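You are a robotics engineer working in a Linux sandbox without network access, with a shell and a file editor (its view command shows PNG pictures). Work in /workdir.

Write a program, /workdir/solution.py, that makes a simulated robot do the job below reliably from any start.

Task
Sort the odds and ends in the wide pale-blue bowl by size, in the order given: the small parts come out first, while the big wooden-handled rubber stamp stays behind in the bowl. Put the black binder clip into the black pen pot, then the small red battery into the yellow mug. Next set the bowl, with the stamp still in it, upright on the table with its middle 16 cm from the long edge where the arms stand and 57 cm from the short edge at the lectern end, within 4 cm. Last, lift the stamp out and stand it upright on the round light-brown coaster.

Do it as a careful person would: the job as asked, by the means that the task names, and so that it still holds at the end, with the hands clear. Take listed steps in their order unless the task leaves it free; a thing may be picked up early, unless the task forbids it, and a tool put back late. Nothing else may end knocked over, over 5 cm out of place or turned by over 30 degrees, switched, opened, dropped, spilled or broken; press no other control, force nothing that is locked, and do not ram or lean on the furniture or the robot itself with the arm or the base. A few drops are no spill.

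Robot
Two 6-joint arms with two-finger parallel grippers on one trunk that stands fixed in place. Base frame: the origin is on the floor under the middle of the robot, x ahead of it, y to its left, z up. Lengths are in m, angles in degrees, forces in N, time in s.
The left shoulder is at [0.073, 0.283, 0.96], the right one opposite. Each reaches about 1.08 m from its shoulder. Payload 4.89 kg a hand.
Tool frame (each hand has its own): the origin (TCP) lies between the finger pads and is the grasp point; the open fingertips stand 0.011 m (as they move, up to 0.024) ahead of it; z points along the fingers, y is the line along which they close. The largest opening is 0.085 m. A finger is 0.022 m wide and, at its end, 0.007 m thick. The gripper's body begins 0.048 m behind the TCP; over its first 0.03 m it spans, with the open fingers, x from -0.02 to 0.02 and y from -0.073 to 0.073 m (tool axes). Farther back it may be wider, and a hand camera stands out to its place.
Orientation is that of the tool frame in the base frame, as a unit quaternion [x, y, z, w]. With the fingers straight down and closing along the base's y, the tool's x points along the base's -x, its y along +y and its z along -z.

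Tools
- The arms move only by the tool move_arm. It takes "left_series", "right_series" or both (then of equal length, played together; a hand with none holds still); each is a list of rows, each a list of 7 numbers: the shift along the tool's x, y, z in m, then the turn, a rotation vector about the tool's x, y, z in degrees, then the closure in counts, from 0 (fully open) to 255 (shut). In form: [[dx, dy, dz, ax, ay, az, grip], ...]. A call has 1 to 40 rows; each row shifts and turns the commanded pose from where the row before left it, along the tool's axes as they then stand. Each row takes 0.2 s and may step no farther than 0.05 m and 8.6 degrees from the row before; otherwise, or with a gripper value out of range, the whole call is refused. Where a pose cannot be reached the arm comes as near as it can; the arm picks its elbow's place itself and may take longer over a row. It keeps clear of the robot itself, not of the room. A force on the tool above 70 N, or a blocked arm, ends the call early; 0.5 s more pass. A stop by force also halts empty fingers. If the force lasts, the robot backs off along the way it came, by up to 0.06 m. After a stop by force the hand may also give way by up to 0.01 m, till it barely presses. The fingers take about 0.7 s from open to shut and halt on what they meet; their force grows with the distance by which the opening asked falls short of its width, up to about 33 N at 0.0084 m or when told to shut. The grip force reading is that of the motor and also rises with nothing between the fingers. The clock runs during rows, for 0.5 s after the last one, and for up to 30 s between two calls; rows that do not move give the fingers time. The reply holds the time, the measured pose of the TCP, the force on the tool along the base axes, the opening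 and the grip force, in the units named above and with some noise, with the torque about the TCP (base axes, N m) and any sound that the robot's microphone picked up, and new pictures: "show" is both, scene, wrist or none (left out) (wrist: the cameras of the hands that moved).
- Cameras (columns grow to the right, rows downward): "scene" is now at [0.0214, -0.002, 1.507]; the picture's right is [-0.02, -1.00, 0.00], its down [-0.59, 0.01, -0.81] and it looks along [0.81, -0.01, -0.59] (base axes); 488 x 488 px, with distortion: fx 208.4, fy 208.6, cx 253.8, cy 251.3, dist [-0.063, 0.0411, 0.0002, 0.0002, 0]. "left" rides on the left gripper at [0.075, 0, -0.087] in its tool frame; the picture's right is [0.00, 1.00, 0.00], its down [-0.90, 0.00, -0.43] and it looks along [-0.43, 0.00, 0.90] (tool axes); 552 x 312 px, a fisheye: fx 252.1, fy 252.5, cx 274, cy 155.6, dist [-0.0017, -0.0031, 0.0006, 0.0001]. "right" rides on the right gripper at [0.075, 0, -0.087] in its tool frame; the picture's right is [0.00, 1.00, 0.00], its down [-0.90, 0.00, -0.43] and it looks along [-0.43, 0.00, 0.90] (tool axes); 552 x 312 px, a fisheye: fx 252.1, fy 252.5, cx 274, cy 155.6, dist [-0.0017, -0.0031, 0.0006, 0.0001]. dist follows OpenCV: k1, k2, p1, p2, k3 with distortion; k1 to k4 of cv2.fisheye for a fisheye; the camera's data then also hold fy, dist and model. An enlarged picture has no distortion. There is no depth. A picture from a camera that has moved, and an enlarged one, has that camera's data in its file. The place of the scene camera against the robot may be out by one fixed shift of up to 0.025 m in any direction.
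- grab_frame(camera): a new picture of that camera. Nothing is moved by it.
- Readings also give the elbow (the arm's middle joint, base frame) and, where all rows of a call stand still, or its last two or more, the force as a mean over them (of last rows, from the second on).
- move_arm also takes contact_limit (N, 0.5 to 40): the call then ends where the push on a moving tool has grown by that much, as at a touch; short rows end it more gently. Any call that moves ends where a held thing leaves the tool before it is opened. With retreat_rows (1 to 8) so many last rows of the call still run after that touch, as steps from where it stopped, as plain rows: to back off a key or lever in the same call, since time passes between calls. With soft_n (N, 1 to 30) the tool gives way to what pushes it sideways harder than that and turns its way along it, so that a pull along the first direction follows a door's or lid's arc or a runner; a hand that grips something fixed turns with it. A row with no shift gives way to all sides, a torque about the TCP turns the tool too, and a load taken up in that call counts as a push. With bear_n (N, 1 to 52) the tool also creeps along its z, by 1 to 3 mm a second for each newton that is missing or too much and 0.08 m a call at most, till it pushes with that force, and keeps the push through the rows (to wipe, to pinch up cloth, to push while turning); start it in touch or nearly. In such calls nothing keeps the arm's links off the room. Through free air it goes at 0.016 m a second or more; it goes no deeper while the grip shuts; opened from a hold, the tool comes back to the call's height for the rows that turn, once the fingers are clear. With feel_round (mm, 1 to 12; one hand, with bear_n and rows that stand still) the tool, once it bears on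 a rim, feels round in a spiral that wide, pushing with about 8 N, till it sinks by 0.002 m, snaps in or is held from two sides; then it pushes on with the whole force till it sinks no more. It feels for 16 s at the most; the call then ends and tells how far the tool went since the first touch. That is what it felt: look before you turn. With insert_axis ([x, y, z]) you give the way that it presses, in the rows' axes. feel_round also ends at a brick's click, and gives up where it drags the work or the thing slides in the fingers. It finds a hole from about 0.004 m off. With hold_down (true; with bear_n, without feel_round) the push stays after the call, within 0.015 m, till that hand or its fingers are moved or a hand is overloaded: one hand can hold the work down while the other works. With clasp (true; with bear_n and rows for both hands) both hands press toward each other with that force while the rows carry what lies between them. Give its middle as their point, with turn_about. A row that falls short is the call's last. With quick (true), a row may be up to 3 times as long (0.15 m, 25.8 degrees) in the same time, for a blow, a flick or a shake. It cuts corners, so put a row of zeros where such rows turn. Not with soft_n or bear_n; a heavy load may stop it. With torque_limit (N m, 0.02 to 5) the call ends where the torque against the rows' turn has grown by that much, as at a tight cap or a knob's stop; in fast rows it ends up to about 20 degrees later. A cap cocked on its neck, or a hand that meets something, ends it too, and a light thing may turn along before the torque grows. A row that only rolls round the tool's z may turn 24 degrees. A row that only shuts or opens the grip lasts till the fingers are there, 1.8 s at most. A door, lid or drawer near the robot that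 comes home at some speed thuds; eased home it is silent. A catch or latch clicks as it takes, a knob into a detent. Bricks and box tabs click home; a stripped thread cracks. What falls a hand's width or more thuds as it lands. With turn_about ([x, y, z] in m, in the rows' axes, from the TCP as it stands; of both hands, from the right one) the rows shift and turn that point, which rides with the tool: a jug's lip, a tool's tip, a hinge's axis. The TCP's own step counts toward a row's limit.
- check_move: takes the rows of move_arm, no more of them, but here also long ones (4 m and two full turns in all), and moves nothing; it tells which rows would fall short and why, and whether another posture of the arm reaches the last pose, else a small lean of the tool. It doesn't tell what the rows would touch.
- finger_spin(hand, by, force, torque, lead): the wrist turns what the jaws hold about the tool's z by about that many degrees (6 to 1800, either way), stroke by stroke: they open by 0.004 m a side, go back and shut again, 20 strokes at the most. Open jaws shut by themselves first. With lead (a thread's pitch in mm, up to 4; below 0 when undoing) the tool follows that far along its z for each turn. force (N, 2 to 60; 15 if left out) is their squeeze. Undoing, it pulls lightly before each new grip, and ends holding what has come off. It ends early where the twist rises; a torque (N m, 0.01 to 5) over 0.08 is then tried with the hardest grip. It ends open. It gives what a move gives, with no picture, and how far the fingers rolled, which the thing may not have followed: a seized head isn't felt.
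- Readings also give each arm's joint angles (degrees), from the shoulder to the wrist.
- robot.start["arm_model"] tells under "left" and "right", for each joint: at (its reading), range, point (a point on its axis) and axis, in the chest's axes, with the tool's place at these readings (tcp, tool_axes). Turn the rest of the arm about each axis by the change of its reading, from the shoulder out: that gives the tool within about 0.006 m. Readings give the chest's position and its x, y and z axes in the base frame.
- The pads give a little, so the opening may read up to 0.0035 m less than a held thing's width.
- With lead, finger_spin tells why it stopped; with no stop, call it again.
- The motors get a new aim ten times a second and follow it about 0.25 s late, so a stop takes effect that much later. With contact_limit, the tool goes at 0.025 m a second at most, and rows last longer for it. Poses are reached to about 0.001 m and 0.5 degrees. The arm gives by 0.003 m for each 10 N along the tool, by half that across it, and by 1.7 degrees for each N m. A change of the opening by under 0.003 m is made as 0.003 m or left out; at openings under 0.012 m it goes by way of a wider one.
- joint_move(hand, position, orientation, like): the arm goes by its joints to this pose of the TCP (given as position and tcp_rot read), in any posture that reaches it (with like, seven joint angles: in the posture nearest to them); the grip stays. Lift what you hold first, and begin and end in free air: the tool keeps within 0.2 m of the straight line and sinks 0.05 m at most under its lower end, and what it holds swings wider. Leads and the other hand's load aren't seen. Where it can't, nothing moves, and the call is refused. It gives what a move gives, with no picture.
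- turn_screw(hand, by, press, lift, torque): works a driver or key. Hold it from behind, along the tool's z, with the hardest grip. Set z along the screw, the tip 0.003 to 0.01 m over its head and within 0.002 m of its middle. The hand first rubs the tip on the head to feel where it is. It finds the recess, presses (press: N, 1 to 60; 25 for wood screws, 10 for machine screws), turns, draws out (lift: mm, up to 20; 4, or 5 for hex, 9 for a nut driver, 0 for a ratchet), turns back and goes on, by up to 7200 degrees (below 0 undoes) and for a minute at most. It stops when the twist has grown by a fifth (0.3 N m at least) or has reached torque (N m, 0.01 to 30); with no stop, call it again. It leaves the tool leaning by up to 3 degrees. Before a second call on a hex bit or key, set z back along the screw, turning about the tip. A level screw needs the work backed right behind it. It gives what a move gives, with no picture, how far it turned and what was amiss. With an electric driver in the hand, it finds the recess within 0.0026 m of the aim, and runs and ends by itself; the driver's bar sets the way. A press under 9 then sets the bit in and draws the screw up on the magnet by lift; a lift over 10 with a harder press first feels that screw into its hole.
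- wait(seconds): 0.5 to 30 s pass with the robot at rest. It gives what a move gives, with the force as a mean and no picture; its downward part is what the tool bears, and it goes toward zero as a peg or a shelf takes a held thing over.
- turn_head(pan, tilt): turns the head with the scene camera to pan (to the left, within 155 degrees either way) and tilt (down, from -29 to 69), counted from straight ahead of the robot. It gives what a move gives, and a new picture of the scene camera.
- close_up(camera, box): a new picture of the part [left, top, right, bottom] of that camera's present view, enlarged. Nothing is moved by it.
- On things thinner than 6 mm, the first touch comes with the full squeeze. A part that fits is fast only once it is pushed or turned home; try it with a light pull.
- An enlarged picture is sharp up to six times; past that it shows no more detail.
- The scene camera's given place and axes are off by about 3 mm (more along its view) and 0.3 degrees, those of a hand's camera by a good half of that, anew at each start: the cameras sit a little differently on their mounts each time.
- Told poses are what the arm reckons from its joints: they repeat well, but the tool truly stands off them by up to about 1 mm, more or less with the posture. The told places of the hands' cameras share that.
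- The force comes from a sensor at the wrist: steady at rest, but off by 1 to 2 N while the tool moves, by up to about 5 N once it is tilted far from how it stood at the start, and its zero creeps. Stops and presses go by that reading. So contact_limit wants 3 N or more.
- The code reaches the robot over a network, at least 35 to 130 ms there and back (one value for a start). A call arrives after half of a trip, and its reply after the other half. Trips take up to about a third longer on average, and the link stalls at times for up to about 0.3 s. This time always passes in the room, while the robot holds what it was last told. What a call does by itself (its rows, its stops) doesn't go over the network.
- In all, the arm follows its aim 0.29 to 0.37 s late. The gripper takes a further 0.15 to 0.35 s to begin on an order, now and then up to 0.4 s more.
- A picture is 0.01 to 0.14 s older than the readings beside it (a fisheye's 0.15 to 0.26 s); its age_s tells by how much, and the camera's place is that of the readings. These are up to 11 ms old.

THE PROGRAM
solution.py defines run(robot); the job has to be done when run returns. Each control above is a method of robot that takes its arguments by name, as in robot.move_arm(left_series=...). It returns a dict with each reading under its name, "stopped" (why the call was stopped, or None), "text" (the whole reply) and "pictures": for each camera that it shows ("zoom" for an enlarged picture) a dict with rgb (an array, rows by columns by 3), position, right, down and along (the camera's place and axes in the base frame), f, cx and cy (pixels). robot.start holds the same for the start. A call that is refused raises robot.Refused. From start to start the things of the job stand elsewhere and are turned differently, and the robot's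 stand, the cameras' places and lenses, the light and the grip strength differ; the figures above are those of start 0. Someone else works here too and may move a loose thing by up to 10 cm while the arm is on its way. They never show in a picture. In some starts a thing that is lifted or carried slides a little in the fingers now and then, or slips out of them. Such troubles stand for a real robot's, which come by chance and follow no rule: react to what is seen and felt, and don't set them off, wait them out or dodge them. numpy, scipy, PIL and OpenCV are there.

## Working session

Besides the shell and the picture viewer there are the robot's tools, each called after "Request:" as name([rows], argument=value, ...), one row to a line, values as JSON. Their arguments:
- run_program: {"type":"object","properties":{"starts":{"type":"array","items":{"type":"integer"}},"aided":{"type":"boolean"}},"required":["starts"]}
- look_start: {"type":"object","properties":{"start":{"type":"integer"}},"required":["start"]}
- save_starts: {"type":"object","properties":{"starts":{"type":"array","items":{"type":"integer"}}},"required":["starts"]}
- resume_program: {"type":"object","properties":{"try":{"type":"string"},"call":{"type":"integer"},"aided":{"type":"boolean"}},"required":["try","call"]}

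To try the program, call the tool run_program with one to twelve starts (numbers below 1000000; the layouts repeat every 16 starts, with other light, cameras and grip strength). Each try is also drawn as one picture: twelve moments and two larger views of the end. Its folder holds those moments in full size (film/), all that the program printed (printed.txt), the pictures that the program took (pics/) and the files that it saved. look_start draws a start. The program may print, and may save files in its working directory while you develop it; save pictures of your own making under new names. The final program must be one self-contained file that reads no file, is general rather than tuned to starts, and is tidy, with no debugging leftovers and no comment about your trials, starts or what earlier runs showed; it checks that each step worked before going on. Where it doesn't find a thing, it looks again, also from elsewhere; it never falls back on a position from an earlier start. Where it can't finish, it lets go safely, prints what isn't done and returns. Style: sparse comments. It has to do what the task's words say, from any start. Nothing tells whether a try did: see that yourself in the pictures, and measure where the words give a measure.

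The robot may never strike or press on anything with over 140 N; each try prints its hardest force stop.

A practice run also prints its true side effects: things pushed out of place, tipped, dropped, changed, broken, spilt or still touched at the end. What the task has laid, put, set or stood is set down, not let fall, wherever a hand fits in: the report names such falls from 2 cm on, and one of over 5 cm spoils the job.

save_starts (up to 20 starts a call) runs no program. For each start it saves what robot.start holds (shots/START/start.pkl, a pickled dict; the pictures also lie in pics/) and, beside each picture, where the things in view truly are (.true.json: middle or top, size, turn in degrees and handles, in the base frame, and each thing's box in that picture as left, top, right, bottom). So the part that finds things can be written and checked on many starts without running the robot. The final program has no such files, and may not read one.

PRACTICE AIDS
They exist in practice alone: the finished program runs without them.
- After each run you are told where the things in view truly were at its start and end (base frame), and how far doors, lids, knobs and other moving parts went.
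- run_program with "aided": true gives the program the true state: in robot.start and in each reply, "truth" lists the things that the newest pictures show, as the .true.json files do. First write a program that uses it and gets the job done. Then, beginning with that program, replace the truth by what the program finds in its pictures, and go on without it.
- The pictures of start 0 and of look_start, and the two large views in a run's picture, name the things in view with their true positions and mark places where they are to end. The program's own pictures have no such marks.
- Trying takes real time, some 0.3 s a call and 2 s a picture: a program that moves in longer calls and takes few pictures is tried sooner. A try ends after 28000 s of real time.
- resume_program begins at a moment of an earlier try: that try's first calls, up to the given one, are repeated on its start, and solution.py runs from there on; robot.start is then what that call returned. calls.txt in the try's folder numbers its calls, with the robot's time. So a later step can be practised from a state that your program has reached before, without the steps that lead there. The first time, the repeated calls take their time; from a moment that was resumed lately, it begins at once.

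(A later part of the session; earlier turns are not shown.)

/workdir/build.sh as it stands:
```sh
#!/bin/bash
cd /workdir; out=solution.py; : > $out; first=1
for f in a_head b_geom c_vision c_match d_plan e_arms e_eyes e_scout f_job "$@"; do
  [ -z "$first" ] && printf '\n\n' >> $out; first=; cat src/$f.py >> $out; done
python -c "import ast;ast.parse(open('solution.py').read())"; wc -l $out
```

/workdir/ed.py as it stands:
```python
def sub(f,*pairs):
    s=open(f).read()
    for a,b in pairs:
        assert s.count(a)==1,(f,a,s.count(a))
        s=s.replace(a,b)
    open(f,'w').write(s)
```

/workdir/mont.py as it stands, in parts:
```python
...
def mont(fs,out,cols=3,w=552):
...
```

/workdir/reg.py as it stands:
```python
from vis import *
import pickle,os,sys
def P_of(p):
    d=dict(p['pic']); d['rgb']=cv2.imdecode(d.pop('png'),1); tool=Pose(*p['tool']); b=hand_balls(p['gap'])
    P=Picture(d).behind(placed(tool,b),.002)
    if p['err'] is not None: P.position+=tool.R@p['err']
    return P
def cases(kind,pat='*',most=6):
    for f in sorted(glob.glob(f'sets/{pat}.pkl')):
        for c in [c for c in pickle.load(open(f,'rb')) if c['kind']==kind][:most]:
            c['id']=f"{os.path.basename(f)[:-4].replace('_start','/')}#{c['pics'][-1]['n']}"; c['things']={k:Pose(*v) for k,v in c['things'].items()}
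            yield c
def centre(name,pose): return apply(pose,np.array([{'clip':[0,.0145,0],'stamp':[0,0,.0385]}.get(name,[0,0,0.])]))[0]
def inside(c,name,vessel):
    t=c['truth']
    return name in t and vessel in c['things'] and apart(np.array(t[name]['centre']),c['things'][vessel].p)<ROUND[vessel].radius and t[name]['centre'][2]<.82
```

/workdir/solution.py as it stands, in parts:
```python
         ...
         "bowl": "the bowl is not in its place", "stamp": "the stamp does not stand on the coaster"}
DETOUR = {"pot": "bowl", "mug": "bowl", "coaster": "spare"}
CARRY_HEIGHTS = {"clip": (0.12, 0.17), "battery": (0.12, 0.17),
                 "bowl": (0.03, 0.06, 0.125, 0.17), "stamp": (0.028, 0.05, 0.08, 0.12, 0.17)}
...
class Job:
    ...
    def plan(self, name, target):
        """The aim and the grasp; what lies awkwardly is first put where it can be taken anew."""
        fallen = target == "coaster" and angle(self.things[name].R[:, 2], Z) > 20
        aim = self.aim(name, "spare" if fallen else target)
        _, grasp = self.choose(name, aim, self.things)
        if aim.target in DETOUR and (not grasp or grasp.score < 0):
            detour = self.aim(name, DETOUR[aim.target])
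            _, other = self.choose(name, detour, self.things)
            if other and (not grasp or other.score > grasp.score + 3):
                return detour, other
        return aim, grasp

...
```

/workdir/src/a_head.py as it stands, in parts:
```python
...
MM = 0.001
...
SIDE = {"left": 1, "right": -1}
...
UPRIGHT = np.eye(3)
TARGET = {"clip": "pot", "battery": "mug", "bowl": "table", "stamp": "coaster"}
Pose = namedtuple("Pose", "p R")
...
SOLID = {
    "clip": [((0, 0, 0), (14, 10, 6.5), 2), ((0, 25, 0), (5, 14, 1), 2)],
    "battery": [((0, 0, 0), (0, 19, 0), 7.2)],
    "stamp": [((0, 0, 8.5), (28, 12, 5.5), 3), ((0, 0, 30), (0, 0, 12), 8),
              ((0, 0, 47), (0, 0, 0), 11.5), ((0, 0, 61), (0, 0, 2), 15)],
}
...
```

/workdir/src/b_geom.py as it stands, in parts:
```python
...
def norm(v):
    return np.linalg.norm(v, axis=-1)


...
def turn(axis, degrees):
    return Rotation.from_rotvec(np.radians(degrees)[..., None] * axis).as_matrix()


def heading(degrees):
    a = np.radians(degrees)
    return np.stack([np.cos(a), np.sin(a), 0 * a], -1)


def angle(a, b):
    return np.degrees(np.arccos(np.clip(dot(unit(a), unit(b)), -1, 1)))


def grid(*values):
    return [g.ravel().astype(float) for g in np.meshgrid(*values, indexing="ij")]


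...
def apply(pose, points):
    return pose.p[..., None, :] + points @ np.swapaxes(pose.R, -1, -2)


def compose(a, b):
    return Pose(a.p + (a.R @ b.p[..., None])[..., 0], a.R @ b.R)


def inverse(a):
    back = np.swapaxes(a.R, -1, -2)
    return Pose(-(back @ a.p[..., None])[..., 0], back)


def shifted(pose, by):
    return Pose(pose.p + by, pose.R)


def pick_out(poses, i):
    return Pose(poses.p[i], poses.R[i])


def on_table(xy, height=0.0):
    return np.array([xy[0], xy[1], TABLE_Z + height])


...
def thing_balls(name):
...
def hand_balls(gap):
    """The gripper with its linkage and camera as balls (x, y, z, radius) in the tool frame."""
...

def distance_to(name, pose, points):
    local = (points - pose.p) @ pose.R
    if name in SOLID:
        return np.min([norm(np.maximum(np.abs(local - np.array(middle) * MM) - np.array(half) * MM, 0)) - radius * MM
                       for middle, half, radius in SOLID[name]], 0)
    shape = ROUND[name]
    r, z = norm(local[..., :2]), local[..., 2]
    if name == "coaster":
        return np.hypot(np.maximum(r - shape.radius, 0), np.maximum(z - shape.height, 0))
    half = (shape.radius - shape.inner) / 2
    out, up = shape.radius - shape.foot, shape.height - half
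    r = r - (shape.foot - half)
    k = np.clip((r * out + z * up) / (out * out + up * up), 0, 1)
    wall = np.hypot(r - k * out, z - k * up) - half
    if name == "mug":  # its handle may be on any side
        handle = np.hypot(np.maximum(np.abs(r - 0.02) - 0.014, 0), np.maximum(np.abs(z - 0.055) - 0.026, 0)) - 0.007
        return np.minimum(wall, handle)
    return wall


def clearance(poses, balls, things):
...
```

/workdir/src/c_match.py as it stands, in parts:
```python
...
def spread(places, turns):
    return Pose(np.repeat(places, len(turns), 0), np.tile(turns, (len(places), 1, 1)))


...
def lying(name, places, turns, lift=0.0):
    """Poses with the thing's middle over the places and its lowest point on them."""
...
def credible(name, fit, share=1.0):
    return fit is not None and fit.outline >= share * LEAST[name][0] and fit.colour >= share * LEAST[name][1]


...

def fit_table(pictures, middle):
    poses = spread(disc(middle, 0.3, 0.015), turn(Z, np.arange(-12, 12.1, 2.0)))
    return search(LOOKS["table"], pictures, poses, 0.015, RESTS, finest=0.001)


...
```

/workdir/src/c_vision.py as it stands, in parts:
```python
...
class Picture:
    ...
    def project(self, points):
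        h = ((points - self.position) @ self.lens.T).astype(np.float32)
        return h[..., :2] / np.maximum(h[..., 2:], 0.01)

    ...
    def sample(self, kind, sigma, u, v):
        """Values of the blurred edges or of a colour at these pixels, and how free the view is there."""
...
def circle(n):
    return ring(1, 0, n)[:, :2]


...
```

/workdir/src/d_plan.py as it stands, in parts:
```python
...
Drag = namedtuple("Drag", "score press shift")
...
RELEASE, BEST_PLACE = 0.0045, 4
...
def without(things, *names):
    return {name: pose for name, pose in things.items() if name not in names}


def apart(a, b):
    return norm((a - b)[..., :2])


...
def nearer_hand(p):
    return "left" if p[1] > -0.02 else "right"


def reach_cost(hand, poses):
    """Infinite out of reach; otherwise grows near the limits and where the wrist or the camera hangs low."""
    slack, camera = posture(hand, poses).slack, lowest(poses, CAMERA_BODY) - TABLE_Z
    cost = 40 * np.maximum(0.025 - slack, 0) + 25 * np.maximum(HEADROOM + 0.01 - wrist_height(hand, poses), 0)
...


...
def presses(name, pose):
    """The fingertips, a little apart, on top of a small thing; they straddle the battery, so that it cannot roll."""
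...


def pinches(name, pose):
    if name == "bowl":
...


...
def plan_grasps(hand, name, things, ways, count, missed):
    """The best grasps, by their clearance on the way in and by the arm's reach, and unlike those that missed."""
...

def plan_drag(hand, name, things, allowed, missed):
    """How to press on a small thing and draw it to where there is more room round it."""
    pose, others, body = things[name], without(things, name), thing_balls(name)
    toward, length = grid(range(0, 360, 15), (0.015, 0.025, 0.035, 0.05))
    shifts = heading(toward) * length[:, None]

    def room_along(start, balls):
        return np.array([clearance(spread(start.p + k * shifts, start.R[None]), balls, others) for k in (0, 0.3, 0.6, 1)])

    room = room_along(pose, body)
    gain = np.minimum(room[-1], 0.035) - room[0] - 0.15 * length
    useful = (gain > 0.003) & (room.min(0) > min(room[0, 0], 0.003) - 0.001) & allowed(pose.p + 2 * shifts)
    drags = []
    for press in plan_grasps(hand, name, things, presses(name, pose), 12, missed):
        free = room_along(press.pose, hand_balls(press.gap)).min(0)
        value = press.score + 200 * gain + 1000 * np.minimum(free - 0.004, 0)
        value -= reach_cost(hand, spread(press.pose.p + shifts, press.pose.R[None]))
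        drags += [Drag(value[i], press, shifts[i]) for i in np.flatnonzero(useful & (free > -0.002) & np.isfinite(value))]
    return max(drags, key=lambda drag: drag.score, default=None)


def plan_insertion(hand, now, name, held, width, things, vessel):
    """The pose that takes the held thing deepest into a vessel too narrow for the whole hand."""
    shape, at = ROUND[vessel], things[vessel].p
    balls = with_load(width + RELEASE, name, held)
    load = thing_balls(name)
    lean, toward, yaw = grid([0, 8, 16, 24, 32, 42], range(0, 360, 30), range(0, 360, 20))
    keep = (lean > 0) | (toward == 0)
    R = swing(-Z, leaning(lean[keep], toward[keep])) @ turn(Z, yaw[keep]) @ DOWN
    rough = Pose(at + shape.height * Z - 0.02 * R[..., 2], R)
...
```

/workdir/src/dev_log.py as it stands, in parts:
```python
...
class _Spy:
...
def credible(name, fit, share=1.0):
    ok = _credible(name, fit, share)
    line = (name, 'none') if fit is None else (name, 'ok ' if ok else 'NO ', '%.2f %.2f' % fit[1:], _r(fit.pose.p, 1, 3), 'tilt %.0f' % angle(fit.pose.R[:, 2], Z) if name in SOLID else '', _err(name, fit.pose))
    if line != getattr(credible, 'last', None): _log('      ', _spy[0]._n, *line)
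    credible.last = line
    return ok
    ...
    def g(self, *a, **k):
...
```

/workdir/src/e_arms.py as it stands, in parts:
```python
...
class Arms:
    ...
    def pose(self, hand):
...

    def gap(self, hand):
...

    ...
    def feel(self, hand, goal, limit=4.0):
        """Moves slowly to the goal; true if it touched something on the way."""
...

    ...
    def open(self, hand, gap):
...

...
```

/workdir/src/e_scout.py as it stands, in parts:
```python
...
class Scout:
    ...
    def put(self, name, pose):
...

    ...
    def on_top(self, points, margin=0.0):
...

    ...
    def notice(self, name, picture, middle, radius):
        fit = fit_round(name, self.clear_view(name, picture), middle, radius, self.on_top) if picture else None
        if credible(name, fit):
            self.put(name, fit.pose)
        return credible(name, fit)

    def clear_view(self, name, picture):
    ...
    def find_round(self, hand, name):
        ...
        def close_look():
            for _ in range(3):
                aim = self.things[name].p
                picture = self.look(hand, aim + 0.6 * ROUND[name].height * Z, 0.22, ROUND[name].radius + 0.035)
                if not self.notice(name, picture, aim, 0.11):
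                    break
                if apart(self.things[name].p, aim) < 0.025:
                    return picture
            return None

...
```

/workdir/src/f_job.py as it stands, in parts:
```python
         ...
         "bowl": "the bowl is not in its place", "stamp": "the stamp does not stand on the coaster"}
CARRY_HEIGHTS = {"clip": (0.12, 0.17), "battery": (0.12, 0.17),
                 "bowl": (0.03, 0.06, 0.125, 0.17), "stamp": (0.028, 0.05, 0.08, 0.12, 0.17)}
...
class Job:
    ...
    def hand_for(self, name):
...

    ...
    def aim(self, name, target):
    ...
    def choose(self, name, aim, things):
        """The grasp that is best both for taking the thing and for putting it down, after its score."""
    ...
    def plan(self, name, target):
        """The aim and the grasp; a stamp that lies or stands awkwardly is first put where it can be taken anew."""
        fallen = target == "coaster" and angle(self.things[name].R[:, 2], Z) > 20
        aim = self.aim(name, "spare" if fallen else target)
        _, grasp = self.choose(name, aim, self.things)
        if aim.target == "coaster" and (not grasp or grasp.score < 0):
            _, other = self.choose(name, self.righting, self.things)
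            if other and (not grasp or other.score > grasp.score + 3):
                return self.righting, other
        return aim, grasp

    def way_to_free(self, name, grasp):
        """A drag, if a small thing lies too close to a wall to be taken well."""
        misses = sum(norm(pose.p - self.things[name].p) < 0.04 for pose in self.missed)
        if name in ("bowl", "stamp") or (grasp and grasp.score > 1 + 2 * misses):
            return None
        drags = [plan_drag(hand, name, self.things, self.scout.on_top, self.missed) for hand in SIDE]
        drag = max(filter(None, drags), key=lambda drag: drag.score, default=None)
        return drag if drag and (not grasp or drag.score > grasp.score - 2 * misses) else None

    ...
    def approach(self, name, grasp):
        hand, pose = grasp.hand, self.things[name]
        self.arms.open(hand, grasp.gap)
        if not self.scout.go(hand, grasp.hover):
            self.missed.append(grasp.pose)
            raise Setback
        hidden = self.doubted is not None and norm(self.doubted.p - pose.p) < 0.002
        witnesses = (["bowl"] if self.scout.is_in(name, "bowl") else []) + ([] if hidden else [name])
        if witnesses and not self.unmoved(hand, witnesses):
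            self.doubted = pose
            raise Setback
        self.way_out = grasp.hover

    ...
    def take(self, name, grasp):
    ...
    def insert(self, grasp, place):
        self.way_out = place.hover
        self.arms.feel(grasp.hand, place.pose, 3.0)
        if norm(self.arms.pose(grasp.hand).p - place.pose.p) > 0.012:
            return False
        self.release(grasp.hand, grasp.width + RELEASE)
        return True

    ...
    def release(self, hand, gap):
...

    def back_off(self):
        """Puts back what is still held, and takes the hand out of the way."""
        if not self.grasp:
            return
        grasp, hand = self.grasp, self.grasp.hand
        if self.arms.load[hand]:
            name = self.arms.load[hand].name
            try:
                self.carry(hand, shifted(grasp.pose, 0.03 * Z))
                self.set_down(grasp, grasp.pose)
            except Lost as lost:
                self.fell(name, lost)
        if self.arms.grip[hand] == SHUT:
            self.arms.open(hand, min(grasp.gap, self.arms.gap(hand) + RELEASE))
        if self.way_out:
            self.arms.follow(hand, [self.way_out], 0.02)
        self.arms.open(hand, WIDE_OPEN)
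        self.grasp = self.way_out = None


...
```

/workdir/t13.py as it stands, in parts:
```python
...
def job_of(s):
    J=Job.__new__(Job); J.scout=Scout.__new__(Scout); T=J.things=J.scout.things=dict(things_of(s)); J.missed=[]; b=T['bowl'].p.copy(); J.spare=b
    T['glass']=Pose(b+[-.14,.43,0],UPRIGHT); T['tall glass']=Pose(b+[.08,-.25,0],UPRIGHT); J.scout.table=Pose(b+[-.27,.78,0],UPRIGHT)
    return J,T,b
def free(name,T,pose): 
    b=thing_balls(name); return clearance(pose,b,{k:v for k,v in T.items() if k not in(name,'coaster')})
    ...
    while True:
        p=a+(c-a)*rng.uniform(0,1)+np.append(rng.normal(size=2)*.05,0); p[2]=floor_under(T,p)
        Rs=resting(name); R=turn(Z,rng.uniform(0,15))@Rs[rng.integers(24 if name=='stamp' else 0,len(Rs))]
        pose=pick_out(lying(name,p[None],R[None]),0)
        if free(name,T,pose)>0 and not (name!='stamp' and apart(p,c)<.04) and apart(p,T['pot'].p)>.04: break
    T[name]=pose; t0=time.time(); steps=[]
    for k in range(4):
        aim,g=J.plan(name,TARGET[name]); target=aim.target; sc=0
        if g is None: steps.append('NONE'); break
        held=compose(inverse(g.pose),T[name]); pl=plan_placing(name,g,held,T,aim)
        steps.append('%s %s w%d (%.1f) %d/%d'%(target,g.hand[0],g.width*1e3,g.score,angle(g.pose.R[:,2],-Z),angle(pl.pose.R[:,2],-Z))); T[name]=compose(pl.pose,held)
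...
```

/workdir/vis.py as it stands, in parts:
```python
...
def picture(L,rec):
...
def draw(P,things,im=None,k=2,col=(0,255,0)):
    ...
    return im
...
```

```bash
cd /workdir && PYTHONPATH=. python - <<'E'
from ed import sub
sub('src/f_job.py',
('''            self.arms.open(hand, min(grasp.gap, self.arms.gap(hand) + RELEASE))
''','''            self.arms.open(hand, grasp.gap)
'''),
('''        self.way_out = place.hover
        self.arms.feel(grasp.hand, place.pose, 3.0)
''','''        self.way_out, self.grasp = place.hover, grasp._replace(gap=grasp.width + RELEASE)  # wider, the fingers would jam
        self.arms.feel(grasp.hand, place.pose, 3.0)
'''),
('''        self.release(grasp.hand, grasp.width + RELEASE)
''','''        self.release(grasp.hand, self.grasp.gap)
'''))
s=open('t13.py').read()
s=s.replace('''        aim,g=J.plan(name,TARGET[name]); target=aim.target; sc=0
''','''        aim,g=J.plan(name,TARGET[name]); target=aim.target; d=J.way_to_free(name,g)
        if d:
            steps.append('[%s] drag %.1f/%.1f lean %d by %d'%('%.1f'%g.score if g else '-',d.press.score,d.score,angle(d.press.pose.R[:,2],-Z),norm(d.shift)*1e3)); T[name]=shifted(T[name],d.shift); continue
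''').replace('''        if free(name,T,pose)>0 and''','''        if 0<free(name,T,pose)<(1 if name=='stamp' else .012) and''').replace("rng.normal(size=2)*.05","rng.normal(size=2)*.06").replace("rng.uniform(0,1)+","rng.uniform(-.1,1.1)+")
open('t13.py','w').write(s)
E
export OMP_NUM_THREADS=1 OPENBLAS_NUM_THREADS=1; python t13.py clip 1 40 > /tmp/a.txt & python t13.py battery 1 40 > /tmp/b.txt; wait; cat /tmp/a.txt /tmp/b.txt
```

```text
7 [0.84, 0.44] tilt 101  cl 11 pot l w32 (6.6) 3/0 1s
13 [0.79, 0.15] tilt 101  cl 3 pot l w32 (5.7) 21/0 2s
15 [0.78, 0.08] tilt 0 in cl 2 NONE 2s
5 [0.72, 0.12] tilt 0 in cl 0 NONE 3s
2 [0.81, 0.09] tilt 101 in cl 4 pot l w17 (6.2) 19/15 2s
12 [0.81, 0.07] tilt 101 in cl 0 pot l w32 (1.6) 25/0 2s
4 [0.89, 0.39] tilt 101  cl 11 pot l w32 (6.6) 3/0 1s
12 [0.87, 0.41] tilt 0  cl 5 pot l w32 (1.9) 17/0 1s
0 [0.88, 0.04] tilt 101 in cl 8 pot l w32 (-0.7) 3/7 4s
9 [0.92, 0.06] tilt 0  cl 0 [-] drag 3.5/7.0 lean 35 by 35 | pot l w32 (5.1) 14/0 2s
14 [0.92, 0.05] tilt 101  cl 0 [-] drag 0.5/3.8 lean 42 by 50 | pot l w32 (6.3) 7/0 3s
13 [0.88, 0.08] tilt 101  cl 3 [-1.2] drag 0.8/3.8 lean 30 by 34 | pot l w32 (6.6) 7/0 4s
8 [0.89, 0.31] tilt 101  cl 3 pot l w17 (5.0) 30/7 1s
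13 [0.88, 0.01] tilt 0  cl 2 [-] drag 1.7/5.2 lean 26 by 50 | NONE 4s
11 [0.83, 0.37] tilt 0  cl 4 pot l w32 (6.5) 0/0 1s
13 [0.9, 0.34] tilt 101  cl 0 [-2.1] drag 6.7/12.6 lean 7 by 35 | pot l w32 (6.7) 0/0 3s
11 [0.94, 0.44] tilt 0  cl 11 pot l w32 (5.9) 8/0 1s
3 [0.66, 0.15] tilt 0  cl 10 [-] drag 6.6/10.5 lean 15 by 25 | pot l w32 (-0.6) 12/23 5s
1 [0.85, 0.04] tilt 101 in cl 10 pot l w17 (2.0) 24/7 2s
5 [0.91, 0.42] tilt 0  cl 11 [-2.8] drag 7.0/10.9 lean 0 by 25 | pot l w32 (5.4) 23/0 2s
13 [0.86, 0.13] tilt 101  cl 8 pot l w32 (5.7) 19/0 2s
1 [0.94, 0.29] tilt 101  cl 6 pot l w17 (5.4) 25/7 1s
10 [0.8, 0.43] tilt 0  cl 1 pot l w32 (6.7) 3/15 1s
0 [1.0, 0.15] tilt 101  cl 7 [-] drag -4.8/-6.5 lean 42 by 15 | [-] drag -0.6/-3.5 lean 35 by 50 | pot l w32 (2.2) 17/7 3s
11 [0.8, 0.14] tilt 101  cl 8 pot l w32 (4.7) 33/0 2s
13 [0.95, 0.4] tilt 101  cl 2 pot l w17 (1.2) 4/0 1s
3 [0.77, 0.14] tilt 101 in cl 6 pot l w32 (1.1) 17/0 2s
15 [0.77, 0.04] tilt 101 in cl 3 [-1.1] drag 7.0/7.6 lean 0 by 25 | pot l w32 (6.5) 5/0 6s
8 [0.83, 0.19] tilt 101  cl 0 [-3.0] drag 6.1/11.8 lean 15 by 35 | pot l w32 (6.6) 7/7 5s
13 [0.85, 0.15] tilt 0  cl 3 pot l w32 (6.6) 0/0 1s
7 [0.78, 0.45] tilt 101  cl 4 pot l w17 (6.1) 13/0 1s
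15 [0.79, 0.14] tilt 101  cl 2 pot l w17 (1.6) 36/0 2s
12 [0.88, 0.42] tilt 101  cl 10 pot l w32 (6.7) 3/0 1s
15 [0.77, 0.07] tilt 101 in cl 9 pot l w32 (6.6) 3/0 2s
0 [0.93, 0.12] tilt 101  cl 2 pot l w32 (5.7) 16/7 1s
7 [0.9, 0.1] tilt 101  cl 6 [-1.8] drag 4.9/8.2 lean 37 by 34 | pot l w32 (6.6) 7/0 4s
15 [0.89, 0.08] tilt 101  cl 11 pot l w32 (4.9) 19/0 1s
4 [0.83, 0.14] tilt 101  cl 7 pot l w32 (5.6) 24/0 2s
13 [0.76, 0.06] tilt 101 in cl 10 pot l w32 (6.4) 7/0 2s
13 [0.81, 0.15] tilt 0  cl 10 [-] drag 6.4/10.4 lean 15 by 25 | pot l w32 (1.0) 12/0 5s
7 [0.65, -0.17] tilt 0  cl 7 mug r w14 (6.0) 11/0 2s
13 [0.81, 0.16] tilt 0  cl 11 mug l w14 (6.4) 3/0 2s
12 [0.75, -0.2] tilt 0  cl 7 NONE 1s
14 [0.73, -0.33] tilt 0  cl 5 mug r w14 (3.5) 31/7 1s
7 [0.7, -0.04] tilt 0  cl 7 mug r w14 (5.9) 11/7 2s
0 [0.82, -0.36] tilt 0  cl 10 mug r w14 (6.7) 0/0 1s
14 [0.72, -0.34] tilt 0  cl 7 NONE 1s
8 [0.77, -0.25] tilt 0  cl 7 mug r w14 (-2.6) 31/7 2s
11 [0.7, -0.05] tilt 0  cl 7 mug r w14 (-3.6) 17/15 2s
0 [0.69, -0.26] tilt 0  cl 7 mug r w14 (0.2) 32/7 2s
12 [0.73, -0.01] tilt 0  cl 3 [-] drag 3.8/7.8 lean 35 by 35 | mug r w14 (4.9) 14/7 4s
5 [0.51, 0.04] tilt 0  cl 8 mug l w14 (6.2) 11/0 2s
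14 [0.79, -0.45] tilt 0  cl 7 NONE 1s
12 [0.72, 0.04] tilt 0  cl 3 [-] drag -0.2/1.9 lean 54 by 35 | mug r w14 (5.4) 19/0 5s
1 [0.85, -0.23] tilt 0  cl 7 [-] drag 1.6/2.7 lean 33 by 50 | mug r w14 (6.5) 3/0 3s
7 [0.61, -0.01] tilt 0  cl 7 mug r w14 (4.7) 19/7 2s
0 [0.66, -0.36] tilt 0  cl 7 mug r w14 (3.1) 24/7 1s
0 [0.75, -0.4] tilt 0  cl 7 mug r w14 (-0.1) 31/7 1s
6 [0.66, -0.26] tilt 0  cl 7 NONE 1s
11 [0.68, -0.17] tilt 0  cl 7 NONE 1s
11 [0.71, -0.09] tilt 0  cl 7 NONE 1s
2 [0.67, -0.25] tilt 0  cl 7 [-] drag -4.6/-7.1 lean 51 by 50 | mug r w14 (6.4) 7/0 2s
2 [0.64, -0.22] tilt 0  cl 10 [-2.0] drag 2.8/5.0 lean 45 by 35 | mug r w14 (5.8) 11/0 4s
11 [0.67, -0.07] tilt 0  cl 2 NONE 1s
11 [0.66, -0.05] tilt 0  cl 7 NONE 1s
15 [0.53, -0.24] tilt 0  cl 9 NONE 2s
14 [0.75, -0.32] tilt 0  cl 7 NONE 1s
4 [0.63, -0.06] tilt 0  cl 1 NONE 1s
15 [0.74, -0.04] tilt 0  cl 11 mug r w14 (6.7) 0/0 2s
8 [0.78, -0.28] tilt 0  cl 3 NONE 1s
1 [0.74, -0.23] tilt 0  cl 8 [-] drag -2.2/-2.2 lean 54 by 50 | mug r w14 (6.2) 7/0 3s
11 [0.64, -0.18] tilt 0  cl 7 NONE 1s
0 [0.78, -0.31] tilt 0  cl 7 NONE 1s
0 [0.81, -0.33] tilt 0  cl 7 mug r w14 (4.9) 11/15 1s
7 [0.75, 0.02] tilt 0  cl 7 [-3.1] drag 3.2/7.1 lean 26 by 34 | mug r w14 (6.3) 5/0 5s
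7 [0.66, -0.14] tilt 0  cl 4 NONE 1s
3 [0.74, -0.06] tilt 0  cl 7 NONE 1s
3 [0.66, 0.09] tilt 0  cl 6 mug l w14 (3.4) 24/7 2s
11 [0.67, -0.04] tilt 0  cl 7 mug r w14 (5.1) 19/7 2s
0 [0.79, -0.3] tilt 0  cl 1 mug r w14 (-3.3) 20/15 1s
```

```bash
cd /workdir && python mkset.py >/dev/null; cat > t21.py <<'E'
from reg import *
ims=[]
for c in cases('mug',most=2):
    P=P_of(c['pics'][0]); at=c['things']['mug'].p
    yaws=np.arange(0,360,5.); pts=np.array([(r,0,.078) for r in np.arange(.046,.07,.004)])
    u=P.project(apply(Pose(at[None].repeat(len(yaws),0),turn(Z,yaws)),pts)); val=P.sample('yellow',4,u[...,0],u[...,1])[0].mean(1)
    y=yaws[val.argmax()]; t=c['truth']['mug']['yaw']
    print(c['id'],'%.2f %.2f'%(val.max(),np.median(val)),(y-t+180)%360-180)
    im=draw(P,{},k=1)
    for q in P.project(apply(Pose(at,turn(Z,t)),np.array([(r,w,.08) for r in (.05,.06,.07,.076) for w in(-.007,.007)]))): cv2.circle(im,tuple(q.astype(int).tolist()),2,(0,0,255),-1)
    ims.append(im)
mont(ims[:12],'v/m.png',4,380)
E
python t21.py | tr '\n' ';'
```

```text
011/0#37 0.32 0.00 2.0;011/0#55 0.47 0.00 2.0;011/11#35 0.67 0.00 1.0;011/11#53 0.77 0.00 6.0;011/4#36 0.51 0.00 -5.0;011/4#54 0.43 0.00 -5.0;012/17#38 0.83 0.00 -3.0;012/17#57 0.76 0.00 -3.0;012/18#37 0.35 0.00 4.0;012/18#55 0.36 0.00 -6.0;012/19#34 0.58 0.00 -7.0;012/19#54 0.25 0.00 -7.0;012/21#35 0.91 0.00 -4.0;012/21#55 0.92 0.00 -4.0;012/22#35 0.41 0.00 6.0;012/22#67 0.40 0.00 6.0;012/23#58 0.84 0.00 5.0;012/23#90 0.81 0.00 5.0;012/24#37 0.69 0.00 -5.0;012/24#39 0.49 0.00 -5.0;012/25#37 0.78 0.00 -5.0;012/25#55 0.68 0.00 -5.0;012/26#35 0.57 0.00 3.0;012/26#53 0.76 0.00 -2.0;012/28#38 0.86 0.00 0.0;012/28#56 0.81 0.00 0.0;012/29#36 0.45 0.00 7.0;012/29#67 0.40 0.00 7.0;012/30#38 0.91 0.00 3.0;012/30#56 0.87 0.00 3.0;013/22#35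 0.41 0.00 6.0;013/22#53 0.41 0.00 6.0;013/23#23 0.85 0.00 5.0;013/23#43 0.81 0.00 5.0;013/29#35 0.42 0.00 7.0;013/29#53 0.52 0.00 7.0;013/4#36 0.51 0.00 -5.0;013/4#55 0.44 0.00 -5.0;014/1#162 0.73 0.00 -8.0;014/2#34 0.66 0.00 4.0;014/2#50 0.84 0.00 4.0;014/5#48 0.93 0.00 1.0;014/5#80 0.56 0.00 -4.0;
```

View /workdir/v/m.png

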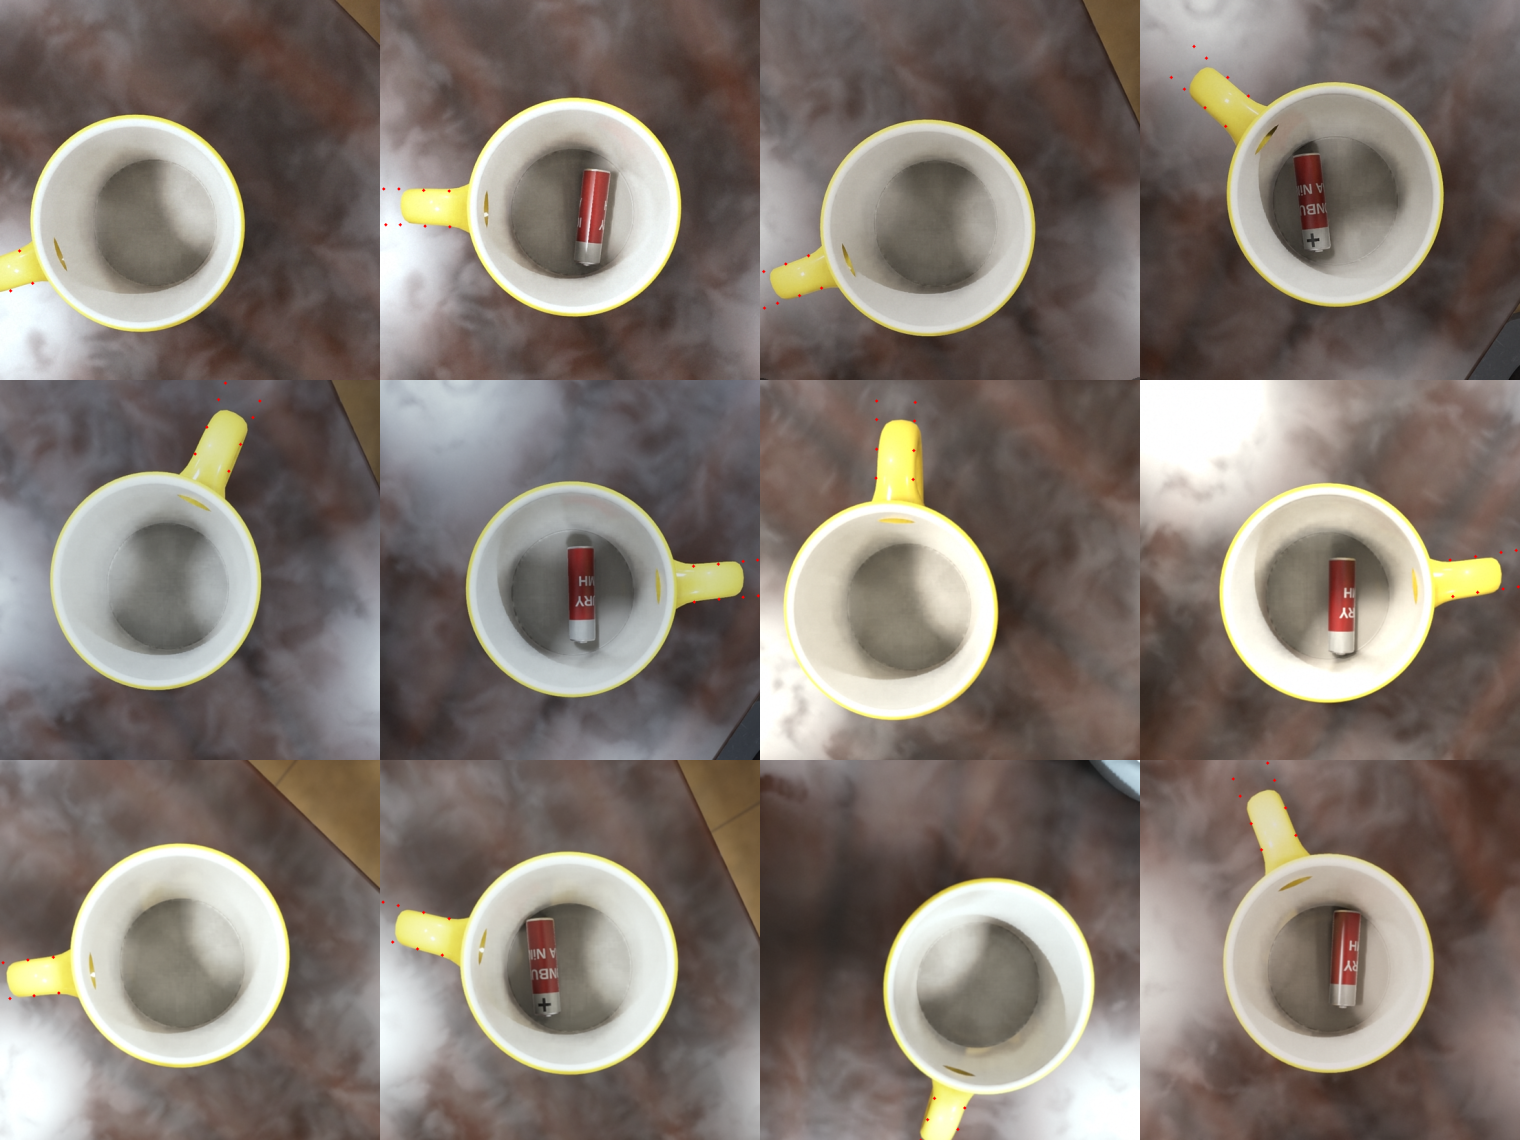

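```bash
cd /workdir && PYTHONPATH=. python - <<'E'
from ed import sub
sub('src/b_geom.py',
('''    if name == "mug":  # its handle may be on any side
        handle = np.hypot(np.maximum(np.abs(r - 0.02) - 0.014, 0), np.maximum(np.abs(z - 0.055) - 0.026, 0)) - 0.007
        return np.minimum(wall, handle)
    return wall
''','''    return np.minimum(wall, box_distance(local, *HANDLE)) if name == "mug" else wall
'''),
('''def distance_to(name, pose, points):
    local = (points - pose.p) @ pose.R
    if name in SOLID:
        return np.min([norm(np.maximum(np.abs(local - np.array(middle) * MM) - np.array(half) * MM, 0)) - radius * MM
                       for middle, half, radius in SOLID[name]], 0)
''','''def box_distance(points, middle, half, radius):
    return (norm(np.maximum(np.abs(points / MM - middle) - half, 0)) - radius) * MM


def distance_to(name, pose, points):
    local = (points - pose.p) @ pose.R
    if name in SOLID:
        return np.min([box_distance(local, *box) for box in SOLID[name]], 0)
'''))
sub('src/a_head.py',('''KNOB = ''','''HANDLE = (57, 0, 52), (11, 3, 24), 8  # the mug's
KNOB = '''))
sub('src/c_match.py',
('''def fit_table(''','''def handle_turn(picture, at):
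    """The mug's turn, by the narrow yellow strip of its handle as seen from above."""
    yaws = np.arange(0, 360, 3.0)
    spots = picture.project(at + 0.078 * Z + heading(yaws)[:, None] * np.array([[0.05], [0.056], [0.062]]))
    yellow = picture.sample("yellow", 4, spots[..., 0], spots[..., 1])[0].mean(1)
    strip = sum(np.roll(yellow, k) for k in range(-3, 4))
    return turn(Z, yaws[np.argmax(strip - np.maximum(np.roll(strip, 7), np.roll(strip, -7)))])


def fit_table('''))
sub('src/e_scout.py',
('''            self.put(name, fit.pose)
        return credible(name, fit)
''','''            self.put(name, self.things.get(name, fit.pose)._replace(p=fit.pose.p))
        return credible(name, fit)
'''),
('''                if apart(self.things[name].p, aim) < 0.025:
                    return picture
''','''                at = self.things[name].p
                if apart(at, aim) < 0.025:
                    self.things[name] = Pose(at, handle_turn(picture, at) if name == "mug" else UPRIGHT)
                    return picture
'''))
s=open('src/d_plan.py').read()
a=s.index('def plan_drag('); b=s.index('def plan_insertion(')
s=s[:a]+'''def ease(name, things):
    """How well a small thing can be taken where it lies, and how much room it has."""
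    pose = things[name]
    grasps = plan_grasps(nearer_hand(pose.p), name, things, pinches(name, pose), 1, [])
    room = clearance(pose, thing_balls(name), without(things, name))
    return max([grasp.score for grasp in grasps] + [-5]) + 100 * min(room, 0.03)


def plan_drag(name, things, allowed, missed):
    """How to press on a small thing and draw it to where it is easier to take."""
    pose, others = things[name], without(things, name)
    toward, length = grid(range(0, 360, 20), (0.015, 0.03, 0.05))
    shifts = heading(toward) * length[:, None]

    def room_along(start, balls, obstacles):
        return np.array([clearance(spread(start.p + k * shifts, start.R[None]), balls, obstacles) for k in (0, 0.3, 0.6, 1)])

    room = room_along(pose, thing_balls(name), without(others, "battery"))
    shifts = shifts[(room.min(0) > min(room[0, 0], 0.003) - 0.001) & allowed(pose.p + 2 * shifts)]
    options = [Drag(-np.inf, None, shift) for shift in shifts]
    for hand in SIDE if options else []:
        for press in plan_grasps(hand, name, things, presses(name, pose), 15, missed):
            free = room_along(press.pose, hand_balls(press.gap), others).min(0)
            value = press.score + 1000 * np.minimum(free - 0.004, 0) - 20 * norm(shifts)
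            value -= reach_cost(hand, spread(press.pose.p + shifts, press.pose.R[None]))
            options = [Drag(v, press, old.shift) if v > old.score and gap > -0.002 else old
                       for v, gap, old in zip(value, free, options)]
    now, best = ease(name, things), None
    for drag in sorted((drag for drag in options if drag.press), key=lambda drag: -drag.score)[:20]:
        gain = ease(name, {**things, name: shifted(pose, drag.shift)}) - now
        if gain > 0.5 and (not best or drag.score + gain > best.score):
            best = drag._replace(score=drag.score + gain)
    return best


'''+s[b:]
open('src/d_plan.py','w').write(s)
sub('src/f_job.py',
('''        drags = [plan_drag(hand, name, self.things, self.scout.on_top, self.missed) for hand in SIDE]
        drag = max(filter(None, drags), key=lambda drag: drag.score, default=None)
''','''        drag = plan_drag(name, self.things, self.scout.on_top, self.missed)
'''))
s=open('t13.py').read()
s=s.replace("    return J,T,b\n","    T['mug']=Pose(T['mug'].p,turn(Z,s*77.))\n    return J,T,b\n").replace("rng.normal(size=2)*.06","rng.normal(size=2)*.05")
s=s.replace("and apart(p,T['pot'].p)>.04: break","and apart(p,T['pot'].p)>.04 and J.scout.on_top(p[None])[0]: break")
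s=s.replace("if g is None: steps.append('NONE'); break","if g is None:\n            steps.append('NONE'); import pickle; pickle.dump(({k:tuple(v) for k,v in T.items()},s),open(f'/tmp/none_{name}{i}.pkl','wb')); steps.append(f'#{i}'); break")
open('t13.py','w').write(s)
E
cat > t21.py <<'E'
from reg import *
print([int((np.degrees(np.arctan2(*handle_turn(P_of(c['pics'][0]),c['things']['mug'].p)[1::-1,0]))-c['truth']['mug']['yaw']+180)%360-180) for c in cases('mug',most=2)])
E
python t21.py
export OMP_NUM_THREADS=1 OPENBLAS_NUM_THREADS=1; python t13.py clip 1 45 > /tmp/a.txt & python t13.py battery 1 45 > /tmp/b.txt; wait; cat /tmp/a.txt /tmp/b.txt | grep 'drag\|NONE\|(-'
```

```text
[-1, -1, -1, 2, 1, 1, -2, -2, -1, -1, -1, -1, 0, 0, -1, -1, 1, 1, -1, -1, -1, -1, 1, 1, 3, 0, 3, 3, 2, 2, -1, -1, 1, 1, 3, 3, -2, 1, -2, -1, -1, 0, 0]
7 [0.81, 0.21] tilt 0  cl 10 [-] drag 6.6/19.3 lean 9 by 29 | pot l w32 (6.3) 11/0 8s
11 [0.83, 0.14] tilt 0  cl 8 [-] drag 6.4/17.0 lean 15 by 30 | pot l w32 (4.2) 12/0 6s
2 [0.89, 0.02] tilt 0  cl 4 [-] drag 3.9/7.6 lean 30 by 50 | [-] drag 6.7/14.0 lean 9 by 15 | [-] drag 6.9/7.1 lean 7 by 15 | pot l w32 (-3.1) 12/23 23s
4 [0.87, 0.1] tilt 101  cl 1 [-4.0] drag 2.7/14.4 lean 41 by 30 | pot l w32 (6.7) 0/0 15s
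12 [0.86, 0.11] tilt 101  cl 2 [-1.0] drag 3.3/12.2 lean 39 by 29 | pot l w32 (6.8) 0/0 16s
14 [0.85, 0.04] tilt 101 in cl 5 [-0.2] drag 7.0/13.6 lean 0 by 30 | pot l w32 (6.6) 3/0 12s
9 [0.94, 0.01] tilt 101  cl 5 [-] drag -4.7/-2.1 lean 51 by 50 | pot l w17 (3.5) 43/7 7s
3 [0.78, 0.19] tilt 0  cl 3 [-] drag 6.2/17.3 lean 16 by 29 | pot l w32 (4.4) 28/0 8s
13 [0.82, 0.09] tilt 101 in cl 3 [-1.4] drag 6.8/15.3 lean 0 by 30 | pot l w32 (6.6) 7/0 12s
9 [0.99, 0.34] tilt 101  cl 2 [-2.9] drag 6.2/17.4 lean 18 by 50 | pot l w32 (6.6) 7/7 8s
12 [0.85, -0.03] tilt 0  cl 7 [-] drag 6.1/15.9 lean 18 by 50 | [-] drag 6.8/9.0 lean 7 by 30 | pot l w32 (0.9) 16/0 17s
15 [0.73, 0.45] tilt 0  cl 0 [-] drag 3.5/6.6 lean 39 by 50 | [-0.9] drag 6.3/13.4 lean 16 by 30 | pot l w32 (5.2) 17/0 7s
13 [0.83, 0.15] tilt 0  cl 11 [-] drag 6.6/18.5 lean 9 by 29 | pot l w32 (5.5) 23/15 7s
13 [0.73, -0.0] tilt 0  cl 3 [-] drag -1.2/7.1 lean 39 by 50 | mug r w14 (5.7) 17/0 25s
15 [0.84, -0.14] tilt 0  cl 6 [-] drag 5.3/16.8 lean 30 by 29 | mug r w14 (5.5) 14/0 10s
0 [0.84, -0.05] tilt 0 in cl 1 [-] drag 5.9/16.5 lean 25 by 29 | mug r w14 (6.0) 8/0 7s
4 [0.75, 0.04] tilt 0 in cl 5 [-] drag 5.5/16.7 lean 12 by 30 | mug r w14 (5.0) 8/0 12s
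5 [0.56, 0.0] tilt 0  cl 0 [0.3] drag 2.9/9.9 lean 40 by 50 | mug l w14 (6.6) 3/0 12s
2 [0.6, -0.26] tilt 0  cl 7 [-] drag 5.4/16.9 lean 30 by 50 | mug r w14 (6.0) 8/0 11s
4 [0.76, -0.03] tilt 0  cl 1 [-5.3] drag 1.4/7.0 lean 30 by 14 | mug r w14 (1.4) 12/23 15s
2 [0.66, -0.36] tilt 0  cl 9 [-1.3] drag 5.5/13.3 lean 29 by 30 | mug r w14 (5.5) 14/0 11s
4 [0.78, 0.0] tilt 0 in cl 0 [-3.0] drag 6.4/15.8 lean 16 by 14 | mug r w14 (5.7) 12/0 8s
15 [0.72, 0.0] tilt 0  cl 8 [-5.2] drag 5.2/16.5 lean 34 by 30 | mug r w14 (5.5) 14/0 12s
```

```bash
cd /workdir && cat > t22.py <<'E'
from t13 import *
for s in (2,13):
  J,T,b=job_of(s); print(T['pot'].p,b)
  for yaw in range(0,360,45):
    T['clip']=pick_out(lying('clip',on_table([.92,-.03])[None],turn(Z,yaw+0.)[None]),0); out=[]
    for h in SIDE:
        G=plan_grasps(h,'clip',T,pinches('clip',T['clip']),6,[])
        Ps=[plan_insertion(h,g.hover,'clip',compose(inverse(g.pose),T['clip']),g.width,T,'pot') for g in G]
        out.append(h[0]+' '+' '.join('%.1f/%s'%(g.score,'%.1f'%p.score if p else '-') for g,p in zip(G,Ps)))
    print(s,yaw,' | '.join(out))
E
python t22.py
```

```text
[1.  0.2 0.8] [0.8 0.1 0.8]
2 0 l 1.2/-7.2 1.1/-7.2 -0.2/-6.9 -0.3/-7.3 -0.5/-8.2 -0.6/-8.0 | r 5.6/- 5.6/- 5.6/- 5.6/- 5.6/- 5.6/-
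2 45 l 5.1/-6.8 5.1/-7.4 5.0/-6.8 5.0/-7.3 5.0/-6.7 4.9/-6.4 | r 5.5/- 5.5/- 5.5/- 5.5/- 5.5/- 5.5/-
2 90 l 5.6/-6.6 5.6/-6.6 5.6/-6.6 5.6/-7.3 5.6/-6.6 5.5/-6.6 | r 6.3/- 6.3/- 6.3/- 6.3/- 6.2/- 6.2/-
2 135 l  | r 5.0/- 4.9/- 4.8/- 4.8/- 4.8/- 4.8/-
2 180 l -4.0/-6.9 -4.1/-6.8 | r 5.5/- 5.5/- 5.4/- 5.4/- 5.4/- 5.4/-
2 225 l 5.2/-7.2 5.2/-7.1 5.1/-7.0 5.1/-7.2 5.1/-7.3 5.1/-7.0 | r 5.7/- 5.6/- 5.6/- 5.6/- 5.6/- 5.5/-
2 270 l 5.7/-7.3 5.6/-7.4 5.5/-6.8 5.5/-7.3 5.4/-6.8 5.3/-7.1 | r 6.4/- 6.4/- 6.4/- 6.3/- 6.2/- 6.2/-
2 315 l  | r 5.0/- 5.0/- 4.9/- 4.9/- 4.9/- 4.9/-
[0.9 0.4 0.8] [0.8 0.1 0.8]
13 0 l 1.2/-7.2 1.1/-7.2 -0.2/-6.9 -0.3/-7.3 -0.5/-8.2 -0.6/-8.3 | r 5.6/- 5.6/- 5.6/- 5.6/- 5.6/- 5.6/-
13 45 l 5.1/-5.9 5.1/-6.4 5.0/-5.8 5.0/-7.3 5.0/-5.8 4.9/-5.5 | r 5.5/- 5.5/- 5.5/- 5.5/- 5.5/- 5.5/-
13 90 l 5.6/-5.9 5.6/-5.7 5.6/-5.8 5.6/-7.2 5.6/-6.5 5.5/-5.9 | r 6.3/- 6.3/- 6.3/- 6.3/- 6.2/- 6.2/-
13 135 l  | r 5.0/- 4.9/- 4.8/- 4.8/- 4.8/- 4.8/-
13 180 l -4.0/-5.7 -4.1/-5.7 | r 5.5/- 5.5/- 5.4/- 5.4/- 5.4/- 5.4/-
13 225 l 5.2/-7.2 5.2/-6.7 5.1/-6.8 5.1/-6.4 5.1/-7.2 5.1/-6.9 | r 5.7/- 5.6/- 5.6/- 5.6/- 5.6/- 5.5/-
13 270 l 5.7/-6.1 5.6/-6.1 5.5/-6.2 5.5/-6.0 5.4/-6.2 5.3/-6.0 | r 6.4/- 6.4/- 6.4/- 6.3/- 6.2/- 6.2/-
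13 315 l  | r 5.0/- 5.0/- 4.9/- 4.9/- 4.9/- 4.9/-
```

```bash
cd /workdir && PYTHONPATH=. python - <<'E'
from ed import sub
sub('src/f_job.py',
('''CARRY_HEIGHTS = ''','''DETOUR = {"pot": "bowl", "mug": "bowl", "coaster": "spare"}
CARRY_HEIGHTS = '''),
('''a stamp that lies or stands awkwardly is first put''','''what lies awkwardly is first put'''),
('''        if aim.target == "coaster" and (not grasp or grasp.score < 0):
            _, other = self.choose(name, self.righting, self.things)
            if other and (not grasp or other.score > grasp.score + 3):
                return self.righting, other
''','''        if aim.target in DETOUR and (not grasp or grasp.score < 0):
            detour = self.aim(name, DETOUR[aim.target])
            _, other = self.choose(name, detour, self.things)
            if other and (not grasp or other.score > grasp.score + 3):
                return detour, other
'''),
('''plan_drag(name, self.things,''','''plan_drag(self.hand_for(name), name, self.things,'''))
sub('src/d_plan.py',
('def ease(name, things):','def ease(hand, name, things):'),
('plan_grasps(nearer_hand(pose.p), name,','plan_grasps(hand, name,'),
('def plan_drag(name, things,','def plan_drag(taker, name, things,'),
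('where it is easier to take."""','where the taking hand gets at it better."""'),
('ease(name, things), None','ease(taker, name, things), None'),
('gain = ease(name, {','gain = ease(taker, name, {'))
E
./build.sh dev_log dev_fault
```

```text
1696 solution.py
```

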